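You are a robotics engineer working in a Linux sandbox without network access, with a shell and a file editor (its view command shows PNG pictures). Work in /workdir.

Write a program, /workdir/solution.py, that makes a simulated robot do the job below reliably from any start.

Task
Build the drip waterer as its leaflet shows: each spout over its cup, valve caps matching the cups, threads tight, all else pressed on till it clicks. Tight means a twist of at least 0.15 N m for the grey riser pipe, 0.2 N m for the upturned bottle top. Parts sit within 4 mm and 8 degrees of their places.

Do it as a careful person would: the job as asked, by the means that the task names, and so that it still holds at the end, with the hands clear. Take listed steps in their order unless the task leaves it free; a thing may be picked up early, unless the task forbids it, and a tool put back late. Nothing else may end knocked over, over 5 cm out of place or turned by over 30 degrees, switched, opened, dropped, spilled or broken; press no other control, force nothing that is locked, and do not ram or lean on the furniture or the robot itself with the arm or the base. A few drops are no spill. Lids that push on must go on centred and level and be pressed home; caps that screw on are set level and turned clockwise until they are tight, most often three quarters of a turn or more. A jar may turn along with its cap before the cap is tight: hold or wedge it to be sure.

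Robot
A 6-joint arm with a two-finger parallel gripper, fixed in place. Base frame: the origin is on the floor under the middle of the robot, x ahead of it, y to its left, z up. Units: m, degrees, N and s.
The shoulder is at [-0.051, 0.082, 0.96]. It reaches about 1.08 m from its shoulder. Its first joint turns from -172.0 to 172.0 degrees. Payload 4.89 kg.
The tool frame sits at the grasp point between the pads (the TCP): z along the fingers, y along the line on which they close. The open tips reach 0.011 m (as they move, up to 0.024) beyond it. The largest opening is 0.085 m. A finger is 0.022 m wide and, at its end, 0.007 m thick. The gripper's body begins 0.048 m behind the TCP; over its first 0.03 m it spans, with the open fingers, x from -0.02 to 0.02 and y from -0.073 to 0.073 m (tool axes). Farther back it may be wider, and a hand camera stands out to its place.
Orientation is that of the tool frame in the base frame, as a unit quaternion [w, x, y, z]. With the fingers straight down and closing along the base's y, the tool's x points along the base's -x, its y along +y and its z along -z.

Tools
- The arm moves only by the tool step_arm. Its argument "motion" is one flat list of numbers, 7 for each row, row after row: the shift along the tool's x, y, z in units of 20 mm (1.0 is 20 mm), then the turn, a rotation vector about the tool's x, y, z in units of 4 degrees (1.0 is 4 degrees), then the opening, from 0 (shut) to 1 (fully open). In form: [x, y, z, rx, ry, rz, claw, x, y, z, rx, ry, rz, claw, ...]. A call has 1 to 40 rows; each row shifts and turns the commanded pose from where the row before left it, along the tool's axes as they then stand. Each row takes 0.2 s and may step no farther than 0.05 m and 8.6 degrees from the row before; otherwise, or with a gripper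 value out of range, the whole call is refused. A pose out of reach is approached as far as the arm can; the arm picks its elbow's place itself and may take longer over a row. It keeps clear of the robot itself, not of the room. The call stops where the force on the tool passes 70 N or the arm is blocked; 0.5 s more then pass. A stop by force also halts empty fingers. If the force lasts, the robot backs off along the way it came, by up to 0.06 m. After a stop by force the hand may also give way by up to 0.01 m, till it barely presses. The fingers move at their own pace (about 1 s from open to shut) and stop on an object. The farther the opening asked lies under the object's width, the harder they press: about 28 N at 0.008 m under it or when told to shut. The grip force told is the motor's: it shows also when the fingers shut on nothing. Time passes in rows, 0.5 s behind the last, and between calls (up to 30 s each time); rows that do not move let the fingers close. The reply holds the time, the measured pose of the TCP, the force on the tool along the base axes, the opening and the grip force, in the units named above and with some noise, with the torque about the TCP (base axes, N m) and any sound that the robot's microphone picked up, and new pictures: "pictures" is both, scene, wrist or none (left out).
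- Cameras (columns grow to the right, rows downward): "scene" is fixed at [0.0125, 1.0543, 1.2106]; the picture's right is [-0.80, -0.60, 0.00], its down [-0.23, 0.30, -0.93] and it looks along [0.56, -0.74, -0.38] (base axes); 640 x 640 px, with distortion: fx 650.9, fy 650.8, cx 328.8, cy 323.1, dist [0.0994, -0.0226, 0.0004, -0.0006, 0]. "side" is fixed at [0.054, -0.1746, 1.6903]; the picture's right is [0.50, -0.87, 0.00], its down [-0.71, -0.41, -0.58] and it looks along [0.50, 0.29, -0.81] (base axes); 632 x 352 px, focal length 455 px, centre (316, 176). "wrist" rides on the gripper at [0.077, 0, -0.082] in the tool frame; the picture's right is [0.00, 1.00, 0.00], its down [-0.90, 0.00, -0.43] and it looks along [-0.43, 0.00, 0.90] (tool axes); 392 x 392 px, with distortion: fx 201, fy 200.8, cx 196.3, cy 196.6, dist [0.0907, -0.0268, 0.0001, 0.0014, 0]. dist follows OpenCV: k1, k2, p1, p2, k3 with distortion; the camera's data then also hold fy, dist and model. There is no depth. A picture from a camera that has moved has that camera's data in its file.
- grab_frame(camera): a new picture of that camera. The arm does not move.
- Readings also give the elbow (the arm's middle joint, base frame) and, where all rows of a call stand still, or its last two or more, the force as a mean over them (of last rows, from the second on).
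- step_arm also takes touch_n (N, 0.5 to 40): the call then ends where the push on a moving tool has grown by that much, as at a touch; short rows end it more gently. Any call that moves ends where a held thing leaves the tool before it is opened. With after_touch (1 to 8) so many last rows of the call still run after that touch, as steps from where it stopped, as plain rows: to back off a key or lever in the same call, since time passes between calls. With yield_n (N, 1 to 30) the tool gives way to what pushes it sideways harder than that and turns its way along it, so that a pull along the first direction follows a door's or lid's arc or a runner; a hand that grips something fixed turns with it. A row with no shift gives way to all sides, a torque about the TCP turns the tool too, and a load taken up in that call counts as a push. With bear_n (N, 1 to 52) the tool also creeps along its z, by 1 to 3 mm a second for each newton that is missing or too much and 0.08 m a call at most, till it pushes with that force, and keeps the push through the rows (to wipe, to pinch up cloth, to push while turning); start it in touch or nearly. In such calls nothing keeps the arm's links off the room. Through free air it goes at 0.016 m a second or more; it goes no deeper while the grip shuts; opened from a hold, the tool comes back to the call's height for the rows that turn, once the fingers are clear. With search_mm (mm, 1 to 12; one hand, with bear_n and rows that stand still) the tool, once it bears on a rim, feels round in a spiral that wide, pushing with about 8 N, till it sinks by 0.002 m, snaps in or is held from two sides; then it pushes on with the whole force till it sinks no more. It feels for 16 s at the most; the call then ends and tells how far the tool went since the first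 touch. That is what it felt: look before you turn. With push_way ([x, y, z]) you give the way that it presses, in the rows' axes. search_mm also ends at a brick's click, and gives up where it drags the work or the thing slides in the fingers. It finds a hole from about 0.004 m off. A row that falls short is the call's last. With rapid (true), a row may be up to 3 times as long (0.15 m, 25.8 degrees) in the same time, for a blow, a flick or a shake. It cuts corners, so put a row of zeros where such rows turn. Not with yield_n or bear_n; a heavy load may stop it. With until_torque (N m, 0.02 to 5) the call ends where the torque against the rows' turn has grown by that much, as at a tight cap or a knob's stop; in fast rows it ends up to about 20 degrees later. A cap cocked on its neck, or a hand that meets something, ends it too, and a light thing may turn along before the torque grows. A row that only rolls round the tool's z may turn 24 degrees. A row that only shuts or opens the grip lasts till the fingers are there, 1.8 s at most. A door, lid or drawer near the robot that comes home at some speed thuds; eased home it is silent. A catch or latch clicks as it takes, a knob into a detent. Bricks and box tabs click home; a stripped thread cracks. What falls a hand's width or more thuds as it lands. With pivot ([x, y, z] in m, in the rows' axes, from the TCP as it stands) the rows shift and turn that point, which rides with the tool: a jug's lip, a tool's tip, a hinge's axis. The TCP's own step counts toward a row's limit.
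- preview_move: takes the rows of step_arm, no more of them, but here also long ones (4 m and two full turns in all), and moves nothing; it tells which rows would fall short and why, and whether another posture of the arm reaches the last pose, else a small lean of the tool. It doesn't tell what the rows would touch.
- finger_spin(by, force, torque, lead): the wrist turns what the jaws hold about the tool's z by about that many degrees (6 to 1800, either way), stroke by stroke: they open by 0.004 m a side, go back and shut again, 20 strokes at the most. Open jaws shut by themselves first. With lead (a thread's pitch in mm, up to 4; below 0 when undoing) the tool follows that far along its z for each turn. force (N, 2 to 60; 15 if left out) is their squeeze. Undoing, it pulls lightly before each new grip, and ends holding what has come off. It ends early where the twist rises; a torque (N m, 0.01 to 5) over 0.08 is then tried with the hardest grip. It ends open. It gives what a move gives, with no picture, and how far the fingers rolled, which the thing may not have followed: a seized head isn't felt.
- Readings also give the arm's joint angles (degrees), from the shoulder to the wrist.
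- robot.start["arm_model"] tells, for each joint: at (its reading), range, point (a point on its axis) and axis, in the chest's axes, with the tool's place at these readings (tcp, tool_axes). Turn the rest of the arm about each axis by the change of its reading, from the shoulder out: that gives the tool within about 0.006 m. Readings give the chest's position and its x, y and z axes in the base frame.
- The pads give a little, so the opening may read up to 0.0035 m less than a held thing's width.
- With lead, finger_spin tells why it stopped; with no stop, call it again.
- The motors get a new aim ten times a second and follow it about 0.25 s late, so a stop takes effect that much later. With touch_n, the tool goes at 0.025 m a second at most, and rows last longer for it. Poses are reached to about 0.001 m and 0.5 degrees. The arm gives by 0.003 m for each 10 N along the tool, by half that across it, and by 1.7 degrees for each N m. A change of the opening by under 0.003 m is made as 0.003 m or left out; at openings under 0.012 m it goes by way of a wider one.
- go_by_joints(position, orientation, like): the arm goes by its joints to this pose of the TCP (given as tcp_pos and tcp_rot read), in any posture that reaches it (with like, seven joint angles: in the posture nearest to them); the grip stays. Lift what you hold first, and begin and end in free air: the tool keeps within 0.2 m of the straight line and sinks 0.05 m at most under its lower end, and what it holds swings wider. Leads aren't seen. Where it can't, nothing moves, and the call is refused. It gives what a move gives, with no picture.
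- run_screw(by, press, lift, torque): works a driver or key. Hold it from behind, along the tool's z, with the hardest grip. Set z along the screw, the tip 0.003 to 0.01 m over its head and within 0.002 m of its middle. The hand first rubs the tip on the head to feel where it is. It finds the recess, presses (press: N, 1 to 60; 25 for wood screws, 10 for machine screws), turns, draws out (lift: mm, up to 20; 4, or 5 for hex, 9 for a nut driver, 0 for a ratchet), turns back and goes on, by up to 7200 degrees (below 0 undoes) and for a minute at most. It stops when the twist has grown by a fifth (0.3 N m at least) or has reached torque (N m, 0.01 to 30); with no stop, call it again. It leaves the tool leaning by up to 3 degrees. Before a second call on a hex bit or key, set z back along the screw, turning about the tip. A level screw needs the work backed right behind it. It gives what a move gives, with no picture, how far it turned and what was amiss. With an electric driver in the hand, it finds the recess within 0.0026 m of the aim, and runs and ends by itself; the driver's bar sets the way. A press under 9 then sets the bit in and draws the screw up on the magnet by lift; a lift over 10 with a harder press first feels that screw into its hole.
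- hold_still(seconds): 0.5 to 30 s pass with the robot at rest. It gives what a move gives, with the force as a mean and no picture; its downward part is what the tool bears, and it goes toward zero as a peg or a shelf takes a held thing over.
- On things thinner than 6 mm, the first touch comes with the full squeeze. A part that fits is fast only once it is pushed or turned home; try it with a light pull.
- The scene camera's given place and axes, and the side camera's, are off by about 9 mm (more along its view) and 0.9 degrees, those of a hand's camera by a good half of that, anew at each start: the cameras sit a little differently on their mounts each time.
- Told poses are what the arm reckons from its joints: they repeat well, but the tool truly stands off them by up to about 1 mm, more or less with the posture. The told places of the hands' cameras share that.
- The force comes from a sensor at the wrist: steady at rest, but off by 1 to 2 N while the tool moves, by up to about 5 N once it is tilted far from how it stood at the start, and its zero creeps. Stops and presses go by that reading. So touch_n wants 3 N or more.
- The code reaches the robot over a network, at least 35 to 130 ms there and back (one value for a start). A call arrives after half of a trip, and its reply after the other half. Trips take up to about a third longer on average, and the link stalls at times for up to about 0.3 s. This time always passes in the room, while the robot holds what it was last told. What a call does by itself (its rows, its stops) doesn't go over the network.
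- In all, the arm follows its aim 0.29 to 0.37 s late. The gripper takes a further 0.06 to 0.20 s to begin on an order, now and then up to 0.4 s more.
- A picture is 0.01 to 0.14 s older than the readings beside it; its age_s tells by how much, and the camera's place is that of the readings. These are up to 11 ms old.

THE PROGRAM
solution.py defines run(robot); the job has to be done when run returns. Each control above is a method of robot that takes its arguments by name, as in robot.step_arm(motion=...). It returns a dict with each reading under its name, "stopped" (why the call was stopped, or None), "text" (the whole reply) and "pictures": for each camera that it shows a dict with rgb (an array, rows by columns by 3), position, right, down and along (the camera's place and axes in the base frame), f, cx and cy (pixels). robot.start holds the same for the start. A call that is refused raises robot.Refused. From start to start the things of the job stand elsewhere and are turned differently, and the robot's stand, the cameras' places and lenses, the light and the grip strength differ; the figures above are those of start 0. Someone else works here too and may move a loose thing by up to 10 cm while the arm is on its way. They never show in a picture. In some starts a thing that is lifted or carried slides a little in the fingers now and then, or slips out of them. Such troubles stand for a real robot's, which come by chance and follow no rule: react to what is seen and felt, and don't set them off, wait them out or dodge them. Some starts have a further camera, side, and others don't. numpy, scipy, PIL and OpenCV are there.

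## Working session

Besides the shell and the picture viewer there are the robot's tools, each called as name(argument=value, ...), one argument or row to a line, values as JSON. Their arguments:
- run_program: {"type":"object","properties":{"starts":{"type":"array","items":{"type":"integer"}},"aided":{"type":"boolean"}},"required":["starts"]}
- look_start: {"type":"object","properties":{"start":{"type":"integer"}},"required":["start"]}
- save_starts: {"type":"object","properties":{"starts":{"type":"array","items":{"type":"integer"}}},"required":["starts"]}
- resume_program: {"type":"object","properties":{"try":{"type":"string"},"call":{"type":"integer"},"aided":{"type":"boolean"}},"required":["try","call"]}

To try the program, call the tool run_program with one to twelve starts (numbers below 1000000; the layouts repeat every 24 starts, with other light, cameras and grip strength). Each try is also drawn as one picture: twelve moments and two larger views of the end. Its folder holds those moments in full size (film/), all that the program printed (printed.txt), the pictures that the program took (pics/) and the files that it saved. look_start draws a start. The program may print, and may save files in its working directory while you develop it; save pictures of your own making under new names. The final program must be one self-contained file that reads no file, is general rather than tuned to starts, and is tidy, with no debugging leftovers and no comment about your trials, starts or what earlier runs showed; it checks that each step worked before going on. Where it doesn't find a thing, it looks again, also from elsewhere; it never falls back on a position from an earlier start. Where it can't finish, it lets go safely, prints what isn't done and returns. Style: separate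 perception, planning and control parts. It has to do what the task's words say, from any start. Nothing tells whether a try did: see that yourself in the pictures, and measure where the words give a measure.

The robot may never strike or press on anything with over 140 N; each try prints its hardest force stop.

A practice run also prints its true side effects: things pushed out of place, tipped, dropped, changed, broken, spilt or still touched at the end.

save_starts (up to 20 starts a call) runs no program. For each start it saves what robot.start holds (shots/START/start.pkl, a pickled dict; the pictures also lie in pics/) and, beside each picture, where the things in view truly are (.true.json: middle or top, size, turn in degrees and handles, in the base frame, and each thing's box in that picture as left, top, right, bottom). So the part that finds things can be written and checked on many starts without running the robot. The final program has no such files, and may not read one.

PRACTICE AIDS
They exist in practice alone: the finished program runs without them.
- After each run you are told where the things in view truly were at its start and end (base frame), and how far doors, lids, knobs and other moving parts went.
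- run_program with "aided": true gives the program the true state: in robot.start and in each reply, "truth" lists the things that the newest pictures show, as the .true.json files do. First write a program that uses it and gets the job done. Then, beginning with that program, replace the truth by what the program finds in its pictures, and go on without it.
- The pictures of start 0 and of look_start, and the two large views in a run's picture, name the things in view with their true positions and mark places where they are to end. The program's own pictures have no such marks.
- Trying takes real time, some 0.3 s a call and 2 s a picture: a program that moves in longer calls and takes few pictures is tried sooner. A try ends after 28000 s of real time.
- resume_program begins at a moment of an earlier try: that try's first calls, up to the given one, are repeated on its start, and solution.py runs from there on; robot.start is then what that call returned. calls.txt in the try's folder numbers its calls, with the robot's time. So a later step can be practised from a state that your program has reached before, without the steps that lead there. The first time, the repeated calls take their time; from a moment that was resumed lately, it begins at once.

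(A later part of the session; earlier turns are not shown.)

```bash
cd /workdir; cat src/e_scene.py
```

```text
def turned_to_handle(kind, pose, views, others):
    """The cup's pose, turned to where its handle stands out from its body."""
    body, handle = Solids.join(shape.solids for shape in kind.shapes[:-1]).grown(0.001).moved(pose), kind.shapes[-1]
    poses = [pose @ turn(Z, yaw) for yaw in range(0, 360, 4)]
    points = np.concatenate([apply(turned, handle.points) for turned in poses])
    total, count = np.zeros((2, len(points)))
    for view in views:
        pixels = view.project(points)
        seen = view.camera.inside(pixels) & ~body.hide(points + 0.1 * unit(points - view.eye), view.eye)
        seen &= ~Solids.join([others, view.hand]).hide(points, view.eye)
        total += seen * view.likeness(handle.colour, pixels)
        count += seen
    share = total.reshape(len(poses), -1).sum(axis=1) / (count.reshape(len(poses), -1).sum(axis=1) + 4)
    return poses[np.argmax(share - 0.4 * (np.roll(share, 3) + np.roll(share, -3)))]


def hole_down(kind, pose, views, others):
    """The cap's pose, turned over if its dark hole shows at the wrong end."""
    def darkness(end):
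        total, count = 0.02, 0.1
        spots = apply(end, Lathe.spin(np.repeat([[0.0012, 0], [0.0078, 0]], 8, axis=0), np.arange(16) * np.pi / 4))
        for view in views:
            facing, pixels = -end[:3, 2] @ unit(view.eye - end[:3, 3]), view.project(spots)
            hidden = Solids.join([others, view.hand]).hide(spots + 0.003 * unit(view.eye - spots), view.eye)
            if facing > 0.2 and view.camera.inside(pixels).all() and not hidden.any():
                middle, ring = np.median(sample(view.image, pixels).mean(axis=1).reshape(2, 8), axis=1)
                total, count = total + facing * (1 - middle / (ring + 1)), count + facing
        return total / count

    DEBUG("ends", round(darkness(pose), 2), round(darkness(pose @ shift(z=kind.top) @ FLIP), 2))
    return max(pose, pose @ shift(z=kind.top) @ FLIP, key=darkness)


def bend_shows(pose, view, redness, reach):
    """Up to 1, how much of the rim of the spout's tube has copper within it and none without, at that reach."""
    tube, angles = SPOUT.shapes[1], np.arange(16)[:, None] * np.pi / 8
    beads = apply(pose, tube.points)
    rays, distances = unit(beads - view.eye), np.linalg.norm(beads - view.eye, axis=1)
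    up = unit(np.cross(rays, view.tool[:3, 1]))
    out = (up[:, None] * np.cos(angles) + np.cross(rays, up)[:, None] * np.sin(angles)).reshape(-1, 3)
    rim = np.repeat(beads, len(angles), axis=0) + tube.radius * out
    free = (unit(rim - view.eye) @ rays.T < np.cos(0.96 * tube.radius / distances)).all(axis=1)
    pixels = view.project(rim[free])
    step = reach * unit(view.project(rim[free] + 1e-4 * out[free]) - pixels)
    seen = view.camera.inside(pixels) & ~view.hand.hide(rim[free], view.eye)
    drops = sample(redness, pixels - step) - sample(redness, pixels + step)
    return np.clip(drops / 0.1, -0.3, 1)[seen].sum() / (seen.sum() + 15)


def faces_camera(hold):
    """Whether a spout that is held so has its bend close before the camera."""
    return hold[0, 0] > 0.7 and hold[2, 2] < -0.8


def slid_spout(pose, view):
    """The pose of a held spout if its bend shows that it has moved in the fingers, else None."""
    tool = inverse(pose) @ view.tool
    across, closing, out = tool[:3, :3].T
    pivot, usual = shift(z=tool[2, 3] - 0.019), np.array([0.007, 0.002, 7, 4])
    red, green, random = view.image[..., 0], view.image[..., 1], np.random.default_rng(0)

    def moved(slide, aside, nod, spin):
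        return pose @ pivot @ shift(*slide * out + aside * across) @ turn(closing, nod) @ turn(Z, spin) @ inverse(pivot)

    guesses = random.normal([0.7, 0, 0, 0], [1, 0.3, 1.3, 1], (400, 4))
    for spread in np.geomspace(0.4, 0.03, 16):
        reach = 1 + 10 * spread
        redness = cv2.GaussianBlur(np.clip((red - green) / (red + green + 10), 0, 0.2), (0, 0), 0.6 * reach)
        scores = [bend_shows(moved(*guess * usual), view, redness, reach) - 0.01 * np.abs(guess).sum()
                  for guess in guesses]
        best = guesses[np.argsort(scores)[::-1][:10]]
        guesses = np.r_[best, random.normal(np.repeat(best, 6, axis=0), spread)]
    found = moved(*best[0] * usual)
    DEBUG("in hand", (best[0] * usual * [1000, 1000, 1, 1]).round(1), round(max(scores), 2), round(apart(SPOUT, pose, found) * 1000, 1))
    return found if max(scores) > 0.3 and apart(SPOUT, pose, found) > 0.0055 else None


class Scene:
    """What is known of the table and of the things on it."""

    def __init__(self):
        self.base, self.rack = Thing("base", BASE), Thing("spout rack", RACK)
        self.block, self.leaflet = Thing("block", BLOCK), Thing("leaflet", LEAFLET)
        self.parts = [Thing(*step) for step in leaflet_steps()]
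        riser = self.parts[-4:]
        for below, above in zip(riser, riser[1:]):
            above.beneath = below
        self.things = [self.base, self.leaflet, self.rack, self.block, *self.parts]
        self.level, self.low, self.high = 0.0, None, None

    @property
    def room(self):
        """The table, and the wall behind it with its window sill."""
        (x0, y0), (x1, y1), z = self.low, self.high, self.level
        return Solids.join([cuboid((x0, x1), (y0, y1), (z - 0.1, z)), cuboid((x1, x1 + 0.1), (-2, 2), (0, z + 0.2)),
                            cuboid((x1 + 0.02, x1 + 0.1), (-2, 2), (0, 2)),
                            cuboid((x1 - SILL_DEPTH, x1 + 0.1), (-2, 2), z + SILL_HEIGHTS)])

    @property
    def sill_gap(self):
        """How far the riser's place is in front of the window sill."""
        return self.high[0] - SILL_DEPTH - apply(self.base.pose, [STUD_X, VALVE_ROW, 0])[0]

    def solids(self, *without):
        return Solids.join(thing.solids for thing in self.things if thing.pose is not None and thing not in without)

    def goal(self, part):
        return self.base.pose @ part.place

    def is_seated(self, part, pose):
        """Whether the part at that pose is on its seat, though it may not be home yet, nor a spout turned true."""
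        off = inverse(self.goal(part)) @ pose
        turned = angle_between(off[:3, 2], Z) if part.kind.symmetric else gap(off, np.eye(4))[1]
        aside, askew = (0.0045, 8) if part.clicked or part.fixed else (0.0045, 20) if part.kind is SPOUT else (0.003, 5)
        return np.hypot(*off[:2, 3]) < aside and -aside < off[2, 3] < part.joint.play + 0.001 and turned < askew

    def find_table(self, views, levels):
        """Takes the level at which the views agree best about the table, and the table's extent there."""
        plan = PlanView(views, (-0.1, -1.0), (1.3, 1.3), 0.01)

        def blur(z):
            share = plan.share("table", z)[sum(row[1].astype(int) for row in plan.sightings(z)) > 1]
            return (share @ (1 - share) + 1) / (share.sum() + 1)

        self.level = min(levels, key=blur)
        mask = cv2.morphologyEx(np.uint8(plan.share("table", self.level) > 0.5), cv2.MORPH_OPEN, np.ones((3, 3)))
        count, labels, stats, _ = cv2.connectedComponentsWithStats(mask)
        if count > 1:
            cells = plan.grid[labels == 1 + stats[1:, cv2.CC_STAT_AREA].argmax()][:, :2]
            self.low, self.high = cells.min(axis=0) - 0.005, cells.max(axis=0) + 0.005
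        return count > 1

    def plan_view(self, views, cell, around=SHOULDER, reach=9.0):
        """A plan view of the whole table, or of that reach round a point."""
        centre = np.clip(around[:2], self.low, self.high)
        return PlanView(views, np.maximum(centre - reach, self.low), np.minimum(centre + reach, self.high), cell)

    def views_of(self, thing, pose, views, count=5):
        """The nearest views that show the thing at that pose."""
        centre, others = apply(pose, thing.kind.centre[None]), self.solids(thing)

        def shows(view):
            return (view.camera.inside(view.project(centre))[0]
                    and not Solids.join([others, view.hand]).hide(centre + 0.02 * unit(view.eye - centre), view.eye)[0])

        return sorted(filter(shows, views), key=lambda view: np.linalg.norm(view.eye - centre))[:count]

    def roominess(self, thing, pose):
        """From 0 to 1, how free of other things a part would be. Caps and spouts are hollow; others may stand in things."""
        if thing.name.endswith("cap"):
            core = CAP_WALL
        elif thing.kind is SPOUT:
            core = SPOUT.shapes[1].points
        elif thing.joint is not None and pose[2, 2] <= 0.9:
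            core = thing.kind.spheres[:, :3]
        else:
            return 1.0
        return (self.solids(thing).distance(apply(pose, core)) > 0).mean() ** 2

    def quality(self, thing, pose, views):
        """From 0 to 1, how well the views bear the pose out. A part must neither float nor be sunk in things."""
        kind, others = thing.kind, self.solids(thing)
        edges, colours, amount = agreement(kind, pose, views, others)
        quality = edges * np.sqrt(colours) * amount / (amount + 5)
        if thing.joint is None:
            return quality
        height, gaps = bottom(kind.spheres, pose) - self.level, others.distance(apply(pose, kind.spheres[:, :3]))
        resting = height > (-0.004 if kind.symmetric else -0.008) and min(height, *gaps - kind.spheres[:, 3]) < 0.008
        return quality * (1 if resting else 0.6) * self.roominess(thing, pose)

    def try_pose(self, thing, pose, views, freedom=SLIDING):
        """Fits the thing from that pose on; gives the fit's quality, the pose and the views used."""
        kind, others = thing.kind, self.solids(thing)
        if not views:
            return 0.0, pose, views
        if kind is SPOUT:
            yaws = (0, -8, 8, -16, 16) if freedom is not FREE and pose[2, 2] > 0.9 else [0]
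            poses = [fit(kind, pose @ turn(Z, yaw), views, others, freedom, (4, 3, 2, 1.5)) for yaw in yaws]
            return max(((self.quality(thing, pose, views), pose, views) for pose in poses), key=first)
        reaches = (10, 8, 6, 4) if freedom is FREE or thing.joint is None else (6, 4)
        pose = fit(kind, fit(kind, pose, views, others, freedom, reaches, by_colour=True), views, others, freedom)
        if thing.name.endswith("cup"):
            pose = fit(kind, turned_to_handle(kind, pose, views, others), views, others, freedom, (2, 1.5))
        return self.quality(thing, pose, views), pose, views

    def rests_near(self, part, pose):
        """The poses near that one in which the part would rest, each with the freedom that is left to it.

        A cap or the strainer gets all of its attitudes, for its stubby head looks much alike in them.
        """
        kind = part.kind
        head = kind.grips[0][0] * Z if kind is STRAINER else kind.centre
        for rest, _, _ in kind.rests[:2] if kind is not SPOUT else [(UPRIGHT, [], 0), kind.rests[0]]:
            up = pose[:3, :3] @ apply(turn(Z, heading(pose[2, :3]) - heading(rest[2, :3])), rest[2, :3])
            options = [turn(unit(np.cross(up, Z)), angle_between(up, Z)) @ pose] * (angle_between(up, Z) < 20)
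            if part.name.endswith("cap") or kind is STRAINER:
                options = [turn(Z, yaw) @ rest for yaw in range(0, 360 if kind is STRAINER else 180, 30)]
            for option in options if rest[2, 3] else options[:1]:
                option = shift(*apply(pose, head) - apply(option, head)) @ option
                drop = option[2, 3] - self.level - rest[2, 3]
                yield (raised(option, -drop), SLIDING) if abs(drop) < 0.004 else (option, LEVEL)

    def fit_freely(self, part, pose, views):
        """Like try_pose in any attitude. A slim spout is easily missed, so a doubtful fit is shaken and done anew."""
        row, random = self.try_pose(part, pose, views, FREE), np.random.default_rng(0)
        for _ in range(30):
            if part.kind is not SPOUT or not 0.15 < row[0] < 0.6:
                break
            centre = shift(*apply(row[1], part.kind.centre))
            shaken = centre @ twist(random.normal(0, np.repeat([0.003, 0.1], 3))) @ inverse(centre) @ row[1]
            row = max(row, self.try_pose(part, shaken, views, FREE), key=first)
        return row

    def refine(self, thing, pose, views, upset=False):
        """Like try_pose, for a part that may also lie propped up on something, or anyhow if it is upset."""
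        kind = thing.kind
        if kind is SPOUT and pose[2, 2] > 0.9 and gap(pose, goal := self.goal(thing))[0] < 0.01:
            seat = goal @ turn(Z, heading((inverse(goal) @ pose)[:3, 0]))
            row = max((self.try_pose(thing, seat @ lean, views) for lean in (UPRIGHT, LOOSE_SPOUT)), key=first)
            free = self.try_pose(thing, row[1], views, FREE)
            row = free if free[0] > row[0] + 0.06 else row
            if row[0] > kind.sure:
                return row
        if thing.joint is None or not (upset or kind in (BOTTLE, PIPE, STRAINER)):
            return self.try_pose(thing, pose, views)
        free = self.fit_freely(thing, pose, views)
        starts = [start for near in [pose, free[1]][:1 + (apart(kind, pose, free[1]) > 0.003)]
                  for start in self.rests_near(thing, near)]
        row = max((self.try_pose(thing, start, views, freedom) for start, freedom in starts), key=first,
                  default=(0.0, pose, views))
        free = max(free, self.try_pose(thing, row[1], views, FREE), key=first)
        margin = 0.1 if free[1][2, 2] > 0.7 else 0.04
        if free[0] > row[0] + margin and (not starts or apart(kind, row[1], free[1]) > 0.003):
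            row = free
        if thing.name.endswith("cap"):
            return row[0], hole_down(kind, row[1], views, self.solids(thing)), views
        return row

    def search(self, thing, plan, empty=(), tries=6, upset=False):
        """The best fit among the places where the colours suit the thing, but for those known to be empty."""
        taken, upset = Solids.join([self.solids(thing), *empty]), upset and thing.joint is not None
        best = 0.0, None, []
        for method in (plan.candidates, plan.tumbled)[:1 + upset]:
            found = sorted(((score * self.roominess(thing, pose), pose)
                            for score, pose in method(thing.kind, self.level, taken, 3 * tries)), key=first, reverse=True)
            for score, pose in found[:tries]:
                if best[0] > thing.kind.sure + 0.1 and score < 0.75 * found[0][0]:
                    break
                best = max(best, self.refine(thing, pose, self.views_of(thing, pose, plan.views), upset), key=first)
        return best

    def is_perched(self, part):
        """Whether it is a round part that lies on another thing, from where it could roll away."""
        return (part.kind in (BOTTLE, PIPE) and part.pose is not None and abs(part.pose[2, 2]) < 0.5
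                and part.centre[2] > self.level + part.kind.rests[1][0][2, 3] + 0.005)

    def is_on_rack(self, part):
        return part.kind is SPOUT and not part.fixed and part.pose is not None and self.rack.pose is not None \
            and any(apart(SPOUT, part.pose, along(peg[:3, 3], Z) @ turn(Z, heading(part.pose[:3, 0]))) < 0.008
                    for peg in pegs_of(self.rack.pose))

    def settle(self, thing, row, least=0.25):
        """Takes a fit that is good enough as the thing's pose; the base and the rack take their parts along."""
        quality, pose = row[:2]
        if quality <= least:
            return False
        if thing is self.rack and thing.pose is not None:
            pose = min(pose, pose @ RACK_TURNED, key=lambda option: gap(option, thing.pose)[1])
        for part in self.parts:
            if thing is self.base and part.fixed or thing is self.rack and self.is_on_rack(part):
                part.pose = pose @ inverse(thing.pose) @ part.pose
        thing.quality, thing.pose = quality, pose
        return True

    def find_base(self, views):
        self.find_table(views, self.level + np.arange(-0.06, 0.061, 0.01))
        _, pose, near = self.search(self.base, self.plan_view(views, 0.006), tries=2)
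        if pose is None:
            return False
        pose = fit(BASE, pose, near, Solids(), LEVEL, (10, 8, 6, 4, 3, 2, 1.5), calibrate=True)
        self.level = pose[2, 3]
        return self.settle(self.base, (self.quality(self.base, pose, near), pose))

    def calibrate(self, views):
        """Fits the base and the camera's mount together; the base also gives the table's true level.

        A doubtful fit is done anew from other guesses of the mount. Tells whether the fit is good enough to work by.
        """
        base, camera, random = self.base, views[0].camera, np.random.default_rng(0)
        near, reaches = self.views_of(base, base.pose, views, 12), (12, 10, 8, 8, 6, 6, 5, 5, 4, 3, 2, 1.5, 1.5)
        best = 0.0, base.pose, camera.correction
        for _ in range(12):
            pose = fit(BASE, best[1], near, self.solids(base), LEVEL, reaches, calibrate=True)
            best = max(best, (self.quality(base, pose, near), pose, camera.correction), key=first)
            if best[0] > 0.7:
                break
            camera.correction = best[2] @ shift(*random.normal(0, 0.006, 3))
        camera.correction = best[2]
        return self.settle(base, best, 0.55) and self.find_table(views, [base.pose[2, 3]])

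    def find_things(self, views):
        """Finds the large things first, since they hide the small ones, and the block anew behind the bottle."""
        coarse, fine = self.plan_view(views, 0.006), self.plan_view(views, 0.003)
        loose = sorted((part for part in self.parts if part.kind is not SPOUT), key=lambda part: -part.kind.radius)
        for thing in (self.leaflet, self.rack, self.block, *loose):
            found = self.settle(thing, self.search(thing, coarse if thing.kind.radius > 0.05 else fine))
            if found and thing is self.rack:
                self.find_spouts(views)
        if self.block.pose is not None:
            starts = [self.block.pose @ turn(Z, yaw) for yaw in (0, -10, 10, -20, 20)]
            near = self.views_of(self.block, self.block.pose, views)
            self.settle(self.block, max((self.try_pose(self.block, pose, near) for pose in starts), key=first))
        DEBUG("survey", [(t.name, round(t.quality, 2), ERR(t, t.pose)) for t in self.things])

    def find_spouts(self, views):
        """The spouts stand on the pegs of the rack, which looks much the same from either side without them."""
        spouts = [part for part in self.parts if part.kind is SPOUT]
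        racks = [self.rack.pose, self.rack.pose @ RACK_TURNED]
        for thing in (self.rack, *spouts):
            thing.pose = None
        rows = [[self.try_pose(spouts[0], peg, self.views_of(spouts[0], peg, views)) for peg in pegs_of(rack)]
                for rack in racks]
        side = np.argmax([sum(row[0] for row in pegs) for pegs in rows])
        self.rack.pose = racks[side]
        for spout, row in zip(spouts, rows[side]):
            self.settle(spout, row, 0.15)

    def checked(self, thing, view):
        """The thing's pose with the small correction that one view can give, or None if the view shows it gone.

        The base is held to more: its fittings are so much alike that it fits fairly even where it is not.
        """
        others, is_base = self.solids(thing), thing.kind is BASE
        if agreement(thing.kind, thing.pose, [view], others)[2] < 15:
            return thing.pose
        freedom = SLIDING if is_base or thing.pose[2, 2] < 0.9 else SLIDING[:2]
        pose = fit(thing.kind, thing.pose, [view], others, freedom, (4, 3, 2, 1.5))
        before, after = self.quality(thing, thing.pose, [view]), self.quality(thing, pose, [view])
        moved = np.linalg.norm(apply(pose, thing.kind.centre) - thing.centre)
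        DEBUG("checked", round(before, 2), round(after, 2), round(moved * 1000, 1))
        gain, least, leeway = (0, BASE.sure, 0) if is_base else (0.1, 0.25, 0.003)
        if moved < 0.0015 and after > max(before + gain, least):
            return pose
        return thing.pose if before > max(after - 0.15, least - 0.05) or (after > least and moved < leeway) else None
```

```bash
cd /workdir; cat src/f_plan.py src/g_control.py
```

```text
# ======================================================================================
# Planning
# ======================================================================================

HOVER, BACK_OFF, LIFT, RELEASE = 0.04, 0.06, 0.03, 0.010
CARRY_HEIGHT, TRAVEL_HEIGHT = 0.018, 0.13
STROKE_STEP, MOST_TURNING = 8, 2200
YAWS = (0, 180, 90, -90, 45, -45, 135, -135)


def cheapest(options, *stages):
    """Yields (cost, option) by rising cost. Each stage adds to the cost, and is reckoned only when needed."""
    heap = sorted((cost, index, 0, option) for index, (cost, option) in enumerate(options))
    while heap:
        cost, index, stage, option = heapq.heappop(heap)
        if stage == len(stages):
            yield cost, option
        elif (cost := cost + stages[stage](option)) < np.inf:
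            heapq.heappush(heap, (cost, index, stage + 1, option))


def line(a, b, step=0.025):
    distance, angle = gap(a, b)
    count = int(max(distance / step, angle / 7)) + 1
    return [blend(a, b, (i + 1) / count) for i in range(count)]


def swing(a, b, step=0.032):
    """A path round the robot's first joint that turns the tool as evenly moving joints would."""
    qa, qb = joints_for(a), joints_for(b)
    if qa is None or qb is None:
        return None
    start, end = (np.array([heading(p), np.hypot(*p[:2]), p[2]]) for p in (a[:3, 3] - SHOULDER, b[:3, 3] - SHOULDER))

    def poses(count):
        path = []
        for share in np.arange(1, count + 1) / count:
            bearing, radius, z = start + share * (end - start)
            pose = arm_frames(qa + share * (qb - qa))[-1]
            pose[:3, 3] = SHOULDER + apply(turn(Z, bearing), [radius, 0, z])
            path.append(pose)
        return path

    rough = [a, *poses(8)]
    largest = np.max([gap(p, q) for p, q in zip(rough, rough[1:])], axis=0)
    return poses(int(8 * max(largest / [step, 230 * step])) + 1)


class Space:
    """Tells how far the robot, with what it carries, keeps from the obstacles."""

    def __init__(self, obstacles, opening, part=None, hold=None):
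        self.obstacles, self.spheres, self.loaded = obstacles, hand_spheres(round(opening * 1000)), part is not None
        if self.loaded:
            self.spheres = np.r_[self.spheres, np.c_[apply(hold, part.kind.spheres[:, :3]), part.kind.spheres[:, 3]]]

    def hand_gaps(self, tool):
        near = self.obstacles.near(apply(tool, -0.05 * Z), 0.22)
        return (near.distances(apply(tool, self.spheres[:, :3])) - self.spheres[:, 3]).min(axis=1)

    def gaps(self, tool):
        """The gaps to the obstacles near the hand and the arm's least gap; negative if out of reach."""
        q = joints_for(tool)
        if q is None:
            return np.array([-1.0])
        arm = arm_spheres(q)
        return np.r_[self.hand_gaps(tool), (self.obstacles.distance(arm[:, :3]) - arm[:, 3]).min() - 0.005]

    def crowding(self, *tools):
        """A cost that grows as the gaps shrink, and is infinite where the robot does not fit."""
        cost = 0.0
        for tool in tools:
            gaps = self.gaps(tool)
            if gaps.min() < 0.0015:
                return np.inf
            cost += (np.maximum(1 - gaps / 0.014, 0) ** 2).sum()
        return cost

    def is_clear(self, start, path, margin):
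        """Whether the path keeps that gap. The less the gap, the closer it is tried, so as not to skip a thin thing."""
        steps = (line(a, b, 0.01 + 2 * max(margin, 0)) for a, b in zip([start, *path], path))
        return all(self.gaps(tool).min() > margin for tool in itertools.chain.from_iterable(steps))

    def margin(self, tool):
        """The gap that a way from or to that pose has to keep."""
        return min(0.012, self.gaps(tool).min() - 0.002)

    def bridge(self, start, across, end):
        """The path from start to end by way of the poses across, or None if it is not clear."""
        up, down, margins = line(start, across[0]), line(across[-1], end), (self.margin(start), self.margin(end))
        legs = (across[0], across, max(min(margins), 0.004)), (start, up, margins[0]), (across[-1], down, margins[1])
        return [*up, *across, across[-1], *down] if all(self.is_clear(*leg) for leg in legs) else None

    def sagged(self, start, across, end, floor):
        """The poses across, let down as near to the floor and the obstacles as a gentle slope allows."""
        drops = []
        for tool in across:
            drop, most = 0.0, bottom(self.spheres, tool) - floor
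            while drop < most and (room := self.hand_gaps(raised(tool, -drop)).min(initial=1) - CARRY_HEIGHT) > 0.002:
                drop += room
            drops.append(min(drop, most))
        for i, pose in ((0, start), (-1, end)):
            drops[i] = min(drops[i], across[i][2, 3] - pose[2, 3])
        index = np.arange(len(across))
        drops = (drops + 0.014 * np.maximum(np.abs(index - index[:, None]) - 1, 0)).min(axis=1)
        return [raised(tool, -drop) for tool, drop in zip(across, drops)]

    def routes(self, start, end, floor):
        """Clear paths that rise, swing above the floor and come down again, the lowest first. A load keeps low."""
        if self.gaps(end).min() < 0:
            return
        direct = swing(start, end) if gap(start, end)[0] < 0.05 else None
        if direct and self.is_clear(start, direct, min(self.margin(start), self.margin(end))):
            yield direct
        detours = itertools.product((0, 0.03, 0.06, 0.1, 0.15, 0.21, 0.27, 0.33), (0, 0.06, 0.14, 0.25))
        for rise, pull in sorted(detours, key=lambda detour: detour[0] + detour[1] * (1 + self.loaded)):
            vias = []
            for pose in (start, end):
                out = (pose[:3, 3] - SHOULDER) * [1, 1, 0]
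                inward = -unit(out) * np.clip(np.linalg.norm(out) - 0.5, -pull / 2, pull)
                vias.append(shift(*inward + max(floor + rise - bottom(self.spheres, pose), 0) * Z) @ pose)
            across = swing(*vias, 0.016 if self.loaded else 0.032)
            if across and (path := self.bridge(start, across := [vias[0], *across], end)):
                yield self.loaded and self.bridge(start, self.sagged(start, across, end, floor), end) or path


class Grasp:
    """A way to hold a part: the tool's pose in the part's frame, and the openings of the fingers.

    Either the fingertips go past that height on the part's axis by depth, or, to keep them off the table where the
    part lies, only the corners of the pads bite past its axis by that much, and cover it evenly about that height.
    """

    def __init__(self, height, width, depth, play, bearing, lean, bite=None):
        self.key, self.bearing, self.lean = (height, depth, play, lean, bite), bearing, lean
        self.width, self.opening = width, min(width + 2 * play, MAX_OPENING)
        aside = 0.0
        if bite:
            sine, cosine = abs(np.sin(np.radians(lean))), np.cos(np.radians(lean))
            along_tip, along_side = min(bite * sine / abs(cosine), PAD_WIDTH * sine), bite * abs(cosine) / sine
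            height += np.sign(cosine) * (along_tip - along_side - PAD_WIDTH * sine) / 2
            aside, depth = np.sign(lean) * (PAD_WIDTH / 2 * abs(cosine) - bite), 0.0
        self.tool = flat(0, 0, height, bearing) @ shift(aside) @ FLIP @ turn(Y, lean) @ shift(z=depth - tip_reach(width))

    def fits(self, kind):
        """Whether nothing but the pads comes near the part itself."""
        return all(Space(kind.solids, opening).hand_gaps(self.tool).min() > 0.0014
                   for opening in (self.width + 0.008, self.opening))


def is_handy(part, pose):
    """Whether the part, taken at that pose, is held exactly enough to go straight to its place."""
    return pose[2, 2] > 0.98 or part.kind in (PIPE, BOTTLE, STRAINER)


def posture_cost(tool):
    """Upright hands with the wrist in mid range are the most exact."""
    q = joints_for(tool)
    return (angle_between(tool[:3, 2], -Z) / 45) ** 2 + 0.3 * (q[5] / 170) ** 2 + max(25 - q[2], 0) / 20


def holding_cost(tool):
    """A part sits best between fingers that close along a level line."""
    return posture_cost(tool) + 3 * abs(tool[2, 1])


class Planner:
    """Chooses viewpoints, grasps and places in the scene as it is known."""

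    def __init__(self, scene, ignored=None):
        self.scene, self.ignored = scene, ignored

    def obstacles(self, *without):
        return Solids.join([self.scene.room, self.scene.solids(self.ignored, *without)])

    def viewpoints(self, thing, target, distance, yaw, pitch):
        """Tool poses from which the camera sees the target, those nearest to the wish first."""
        space, screen = Space(self.obstacles(), MAX_OPENING), self.obstacles(thing)
        sight = apply(turn(Y, -12), Z)
        wishes = itertools.product(range(-180, 180, 20), range(-45, 31, 15), (0, 0.04, 0.1))
        for turned, pitched, farther in sorted(wishes, key=lambda w: abs(w[0]) + abs(w[1] - pitch) * 1.5 + 400 * w[2]):
            facing = turn(Z, heading(target - SHOULDER) + yaw + turned) @ FLIP @ turn(Y, pitched)
            tool = shift(*target - apply(facing, CAMERA_MOUNT[:3, 3] + (distance + farther) * sight)) @ facing
            eye = apply(tool, CAMERA_MOUNT[:3, 3])
            if space.gaps(tool).min() > 0.02 and not screen.hide(target[None] + 0.03 * unit(eye - target), eye)[0]:
                yield tool

    def grasps(self, part, pose):
        """The grasps of the part at that pose that the arm can reach from above, with their costs."""
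        sides, leans = range(0, 360, 15), (0, 12, 24, 36, 50) if pose[2, 2] > 0 else (180, 145, 130)
        holds = [(0.2 * rank, grip, None) for rank, grip in enumerate(part.kind.grips)]
        if abs(pose[2, 2]) < 0.9:
            sides = heading(pose[2, :3]) + np.array([0, -8, 8, -16, 16, -24, 24])
            leans = (20, 35, 45, 55, 70, 90, 110, 125, 145, 160)
            slim = dict.fromkeys(grip[:2] for grip in part.kind.grips if grip[1] < 0.023)
            holds += [(0.2 * rank + cost, (*grip, 0), bite)
                      for rank, grip in enumerate(slim) for cost, bite in ((0.4, 0.007), (0.8, 0.0045))]
        for (cost, grip, bite), side, lean, sign, play in itertools.product(holds, sides, leans, (1, -1), (0.008, 0.004)):
            grasp = Grasp(*grip, play, side + 90 * (1 - sign), sign * lean, bite)
            tool = pose @ grasp.tool
            if tool[2, 2] < -0.5 and (lean or sign > 0) and joints_for(tool) is not None:
                misses = sum(np.less(gap(tool, missed), (0.005, 10)).all() for missed in part.missed)
                yield cost + 0.8 * (play < 0.008) + 2 * misses + holding_cost(tool), grasp

    def settings(self, part, goal, hold, opening):
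        """The tool poses that set the held part at its goal, with their costs, the best first."""
        obstacles = self.obstacles(part)
        hand, loaded = Space(obstacles, opening), Space(obstacles, opening, part, hold)
        tools = [goal @ turn(Z, spin) @ inverse(hold) for spin in (range(0, 360, 15) if part.kind.symmetric else [0])]
        return cheapest(((holding_cost(tool), tool) for tool in tools
                         if tool[2, 2] < -0.4 and joints_for(tool) is not None),
                        lambda tool: hand.crowding(tool, tool @ shift(z=-BACK_OFF)) + loaded.crowding(raised(tool, HOVER)))

    def picks(self, part, pose, *stages):
        """The grasps that can take the part from that pose, the best first; the stages add further costs."""
        obstacles = self.obstacles(part)

        def approach(grasp):
            return Space(obstacles, grasp.opening).crowding(pose @ grasp.tool, pose @ grasp.tool @ shift(z=-BACK_OFF))

        def lift(grasp):
            if not grasp.fits(part.kind):
                return np.inf
            return Space(obstacles, grasp.width).crowding(pose @ grasp.tool, raised(pose @ grasp.tool, LIFT))

        return cheapest(self.grasps(part, pose), *stages[:-1], approach, lift, *stages[-1:])

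    def transfers(self, part, pose, goal):
        """The grasps that can take the part from the pose to the goal, the best first."""
        costs = {}

        def least(grasp):
            return (grasp.lean / 45) ** 2 if goal[2, 2] > 0.9 else 0.0

        def setting(grasp):
            key = grasp.key if part.kind.symmetric else (grasp.key, grasp.bearing)
            if key not in costs:
                costs[key] = next(self.settings(part, goal, inverse(grasp.tool), grasp.width + RELEASE), [np.inf])[0]
            return costs[key] - least(grasp)

        return self.picks(part, pose, lambda grasp: least(grasp) if least(grasp) < 2.2 else np.inf, setting)

    def transfer_cost(self, part, pose, goal):
        return next(self.transfers(part, pose, goal), [np.inf])[0]

    def effort(self, part, without=None):
        """The cost of moving the part to its goal or else to a stopover, if need be without some other part."""
        planner = Planner(self.scene, without)
        straight = planner.transfer_cost(part, part.pose, self.scene.goal(part)) if is_handy(part, part.pose) else np.inf
        return straight if straight < 5 else min(5 + next(planner.picks(part, part.pose), [10])[0], straight)

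    def in_the_way(self, part):
        """The loose parts that should be moved first: those that could roll away, then one that crowds the hand."""
        places = [part.centre, self.scene.goal(part)[:3, 3]]
        near = [other for other in self.scene.parts if other.pose is not None and other is not part
                and not other.fixed and other.kind is not SPOUT and other.solids.distance(places).min() < 0.12]
        yield from [other for other in near
                    if self.scene.is_perched(other) and other.solids.distance([part.centre])[0] < 0.06]
        if near and (effort := self.effort(part)) > 4:
            eased, other = min(((self.effort(part, other), other) for other in near), key=first)
            if eased < effort - 2:
                yield other

    def free_spots(self, part):
        """Points of the table that are far from other things and easy to reach, the best first."""
        scene = self.scene
        points = PlanView([], scene.low + 0.07, scene.high - 0.07, 0.02).grid.reshape(-1, 3) + scene.level * Z
        room = np.minimum(scene.solids(part).distance(points + 0.01 * Z), 0.13)
        costs = -room + 0.25 * np.abs(np.linalg.norm((points - SHOULDER)[:, :2], axis=1) - 0.6)
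        costs += 0.03 * np.linalg.norm(points - scene.base.centre, axis=1)
        spots = []
        for index in np.argsort(costs):
            if room[index] > part.kind.radius + 0.012 and all(np.linalg.norm(points[index] - spot) > 0.08 for spot in spots):
                spots.append(points[index])
        return spots[:4]

    def resting_places(self, part):
        """Poses in which the part can be left on free spots of the table, last of them tilted as it now is."""
        kind = part.kind
        rests = [rest for rest, _, _ in kind.rests if rest[2, 3] < 0.005 or rest[2, 2] < 0.9]
        if abs(part.pose[2, 2]) < 0.9 or kind is SPOUT:
            centred = shift(*-part.centre[:2], -bottom(kind.spheres, part.pose)) @ part.pose
            rests.append(turn(Z, -heading(centred[:3, 2])) @ centred)
        for spot, rest in itertools.product(self.free_spots(part), rests):
            for yaw in [0] if kind.symmetric and rest[2, 2] > 0.9 else YAWS:
                yield flat(*spot, heading(spot - SHOULDER) + yaw) @ rest

    def stopovers(self, part):
        """Poses, with their joints, at which a part that can't go straight to its goal can be taken anew.

        A spout can only stand on its stem, though turned any way. Failing all else, the part is laid down elsewhere.
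        """
        goal = self.scene.goal(part)
        places = [(goal @ turn(Z, yaw), part.joint._replace(force=4)) for yaw in YAWS if part.kind is SPOUT]
        places += [(pose, ON_TABLE) for pose in self.resting_places(part) if part.kind is not SPOUT or pose[2, 2] < 0.9]
        handy = [place for place in places if is_handy(part, place[0])][:16]
        others = [place for place in places if not is_handy(part, place[0])][:32]
        for index, (pose, joint) in enumerate(handy + others) if next(self.picks(part, part.pose), None) else ():
            if self.transfer_cost(part, part.pose, pose) < np.inf:
                if index >= len(handy) or self.transfer_cost(part, pose, goal) < np.inf:
                    yield pose, joint

    def spout_rank(self, spout, goal):
        """How early a loose spout should go: first one on the base, then the easy ones, last those fallen or lost."""
        if spout.pose is None or spout.failures > 2 and gap(spout.pose, goal)[0] > 0.01:
            return 40 + spout.failures
        if self.scene.base.solids.distance([spout.centre * [1, 1, 0] + self.scene.level * Z])[0] < 0.01:
            return np.linalg.norm(spout.pose[:3, 3] - goal[:3, 3]) - 1
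        return min(self.transfer_cost(spout, spout.pose, goal), 20) if is_handy(spout, spout.pose) else 30

    def pressings(self, part):
        """Tool poses with the shut fingertips on the top of the part, the best first."""
        space = Space(self.obstacles(part), 0)
        tools = [part.pose @ Grasp(part.kind.top, 0, 0, 0, bearing, lean).tool
                 for bearing in range(0, 360, 15) for lean in (0, -10, 10)]
        return cheapest(((posture_cost(tool) + 20 * (1 + tool[2, 2]), tool) for tool in tools if joints_for(tool) is not None),
                        lambda tool: space.crowding(tool, raised(tool, 0.02)))

    def base_grips(self):
        """Grasps of the base by its last spout fitting, with the fingers closing along its length, the best first."""
        base = self.scene.base
        grasps = [Grasp(0.036, 0.017, 0.008, 0.008, bearing, lean) for bearing in (90, -90) for lean in (0, -15, 15)]
        tools = [(base.pose @ shift(STATIONS[-1], SPOUT_ROW) @ grasp.tool, grasp) for grasp in grasps]
        return cheapest(((posture_cost(tool), (tool, grasp)) for tool, grasp in tools if joints_for(tool) is not None),
                        lambda option: Space(self.obstacles(base), option[1].opening).crowding(option[0]))

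    def strokes(self, part):
        """The longest run of tool poses that turns the part clockwise about its own axis, and their opening."""
        width = part.kind.grips[0][1]
        best, opening = [], width + 0.018
        space = Space(self.obstacles(part), opening)
        upright = shift(*part.pose[:3, 3])
        for lean in (0, 15, -15, 30, -30, 45, -45):
            tools = [upright @ Grasp(part.kind.top - 0.025, width, 0.012, 0, -bearing, lean).tool
                     for bearing in range(0, 360, STROKE_STEP)]
            rolls = [joints_for(tool)[5] if space.gaps(tool).min() > 0.006 else None for tool in tools]
            run = []
            for i in list(range(len(tools))) * 2:
                joined = rolls[i] is not None and rolls[i - 1] is not None and abs(rolls[i] - rolls[i - 1]) < 90
                run = run + [tools[i]] if joined else []
                best = max(best, run[:38], key=len)
            if len(best) * STROKE_STEP >= 100 - abs(lean):
                break
        return best, opening


# ======================================================================================
# Control
# ======================================================================================

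LONGEST_ROW = (0.048, 8.4)


class Trouble(Exception):
    """A step did not work as planned; the job looks again and tries anew."""


class Arm:
    """The robot's controls in terms of poses. It tracks the commanded pose, to which rows are relative."""

    def __init__(self, robot):
        self.robot, self.reading = robot, robot.start
        self.offsets = []
        self.note_offset(robot.start["pictures"]["wrist"])
        self.aim, self.asked, self.sounds = self.pose, MAX_OPENING, []

    def note_offset(self, picture):
        """The told place of the camera gives the tool's place more finely than its own reading."""
        tool = told_pose(picture) @ inverse(CAMERA_MOUNT)
        self.offsets.append(tool[:3, 3] - self.reading["tcp_pos"])

    @property
    def pose(self):
        w, x, y, z = self.reading["tcp_rot"]
        pose = shift(*(self.reading["tcp_pos"] + np.median(self.offsets, axis=0)))
        pose[:3, :3] = Rotation.from_quat([x, y, z, w]).as_matrix()
        return pose

    @property
    def opening(self):
        return float(np.clip(self.reading["opening"], 0, MAX_OPENING))

    @property
    def clicked(self):
        """Whether a click was heard since the sounds were cleared, and nothing came off after it."""
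        return [sound for sound in self.sounds if sound in ("snap", "pop")][-1:] == ["snap"]

    def rows(self, poses):
        steps = [inverse(a) @ b for a, b in zip([self.aim, *poses], poses)]
        return [float(v) for step in steps
                for v in (*step[:3, 3] / 0.02, *rotation_vector(step) / 4, self.asked / MAX_OPENING)]

    def send(self, poses, **options):
        """One call of at most 40 rows; tells whether it ran to its end."""
        try:
            self.reading = self.robot.step_arm(motion=self.rows(poses), **options)
        except self.robot.Refused as refusal:
            raise Trouble(f"the move was refused ({refusal})") from refusal
        text = self.reading["text"]
        self.sounds += [sound for line in text.splitlines() if line.startswith("heard")
                        for sound in ("snap", "pop", "thud", "crack") if sound in line]
        finished = not self.reading["stopped"] and "out of reach" not in text
        if not finished or "bear_n" in options:
            self.aim = self.pose
        else:
            self.aim = poses[-1] if options else blend(poses[-1], self.pose, 0.25)
        return finished

    def follow(self, poses, **options):
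        poses = [pose for a, b in zip([self.aim, *poses], poses)
                 for pose in (line(a, b) if np.greater(gap(a, b), LONGEST_ROW).any() else [b])]
        return all(self.send(poses[i:i + 40], **options) for i in range(0, len(poses), 40))

    def reaches(self, poses):
        """Asks the robot whether it can follow the poses without meeting itself."""
        sparse = poses[::-max(2, -(-len(poses) // 40))][::-1]
        try:
            return "fall short" not in self.robot.preview_move(motion=self.rows(sparse))["text"]
        except self.robot.Refused:
            return True

    def grip(self, opening):
        self.asked = float(np.clip(opening, 0, MAX_OPENING))
        self.send([self.aim])
        return self.opening

    def photograph(self):
        picture = self.robot.grab_frame(camera="wrist")["pictures"]["wrist"]
        self.note_offset(picture)
        return picture
```

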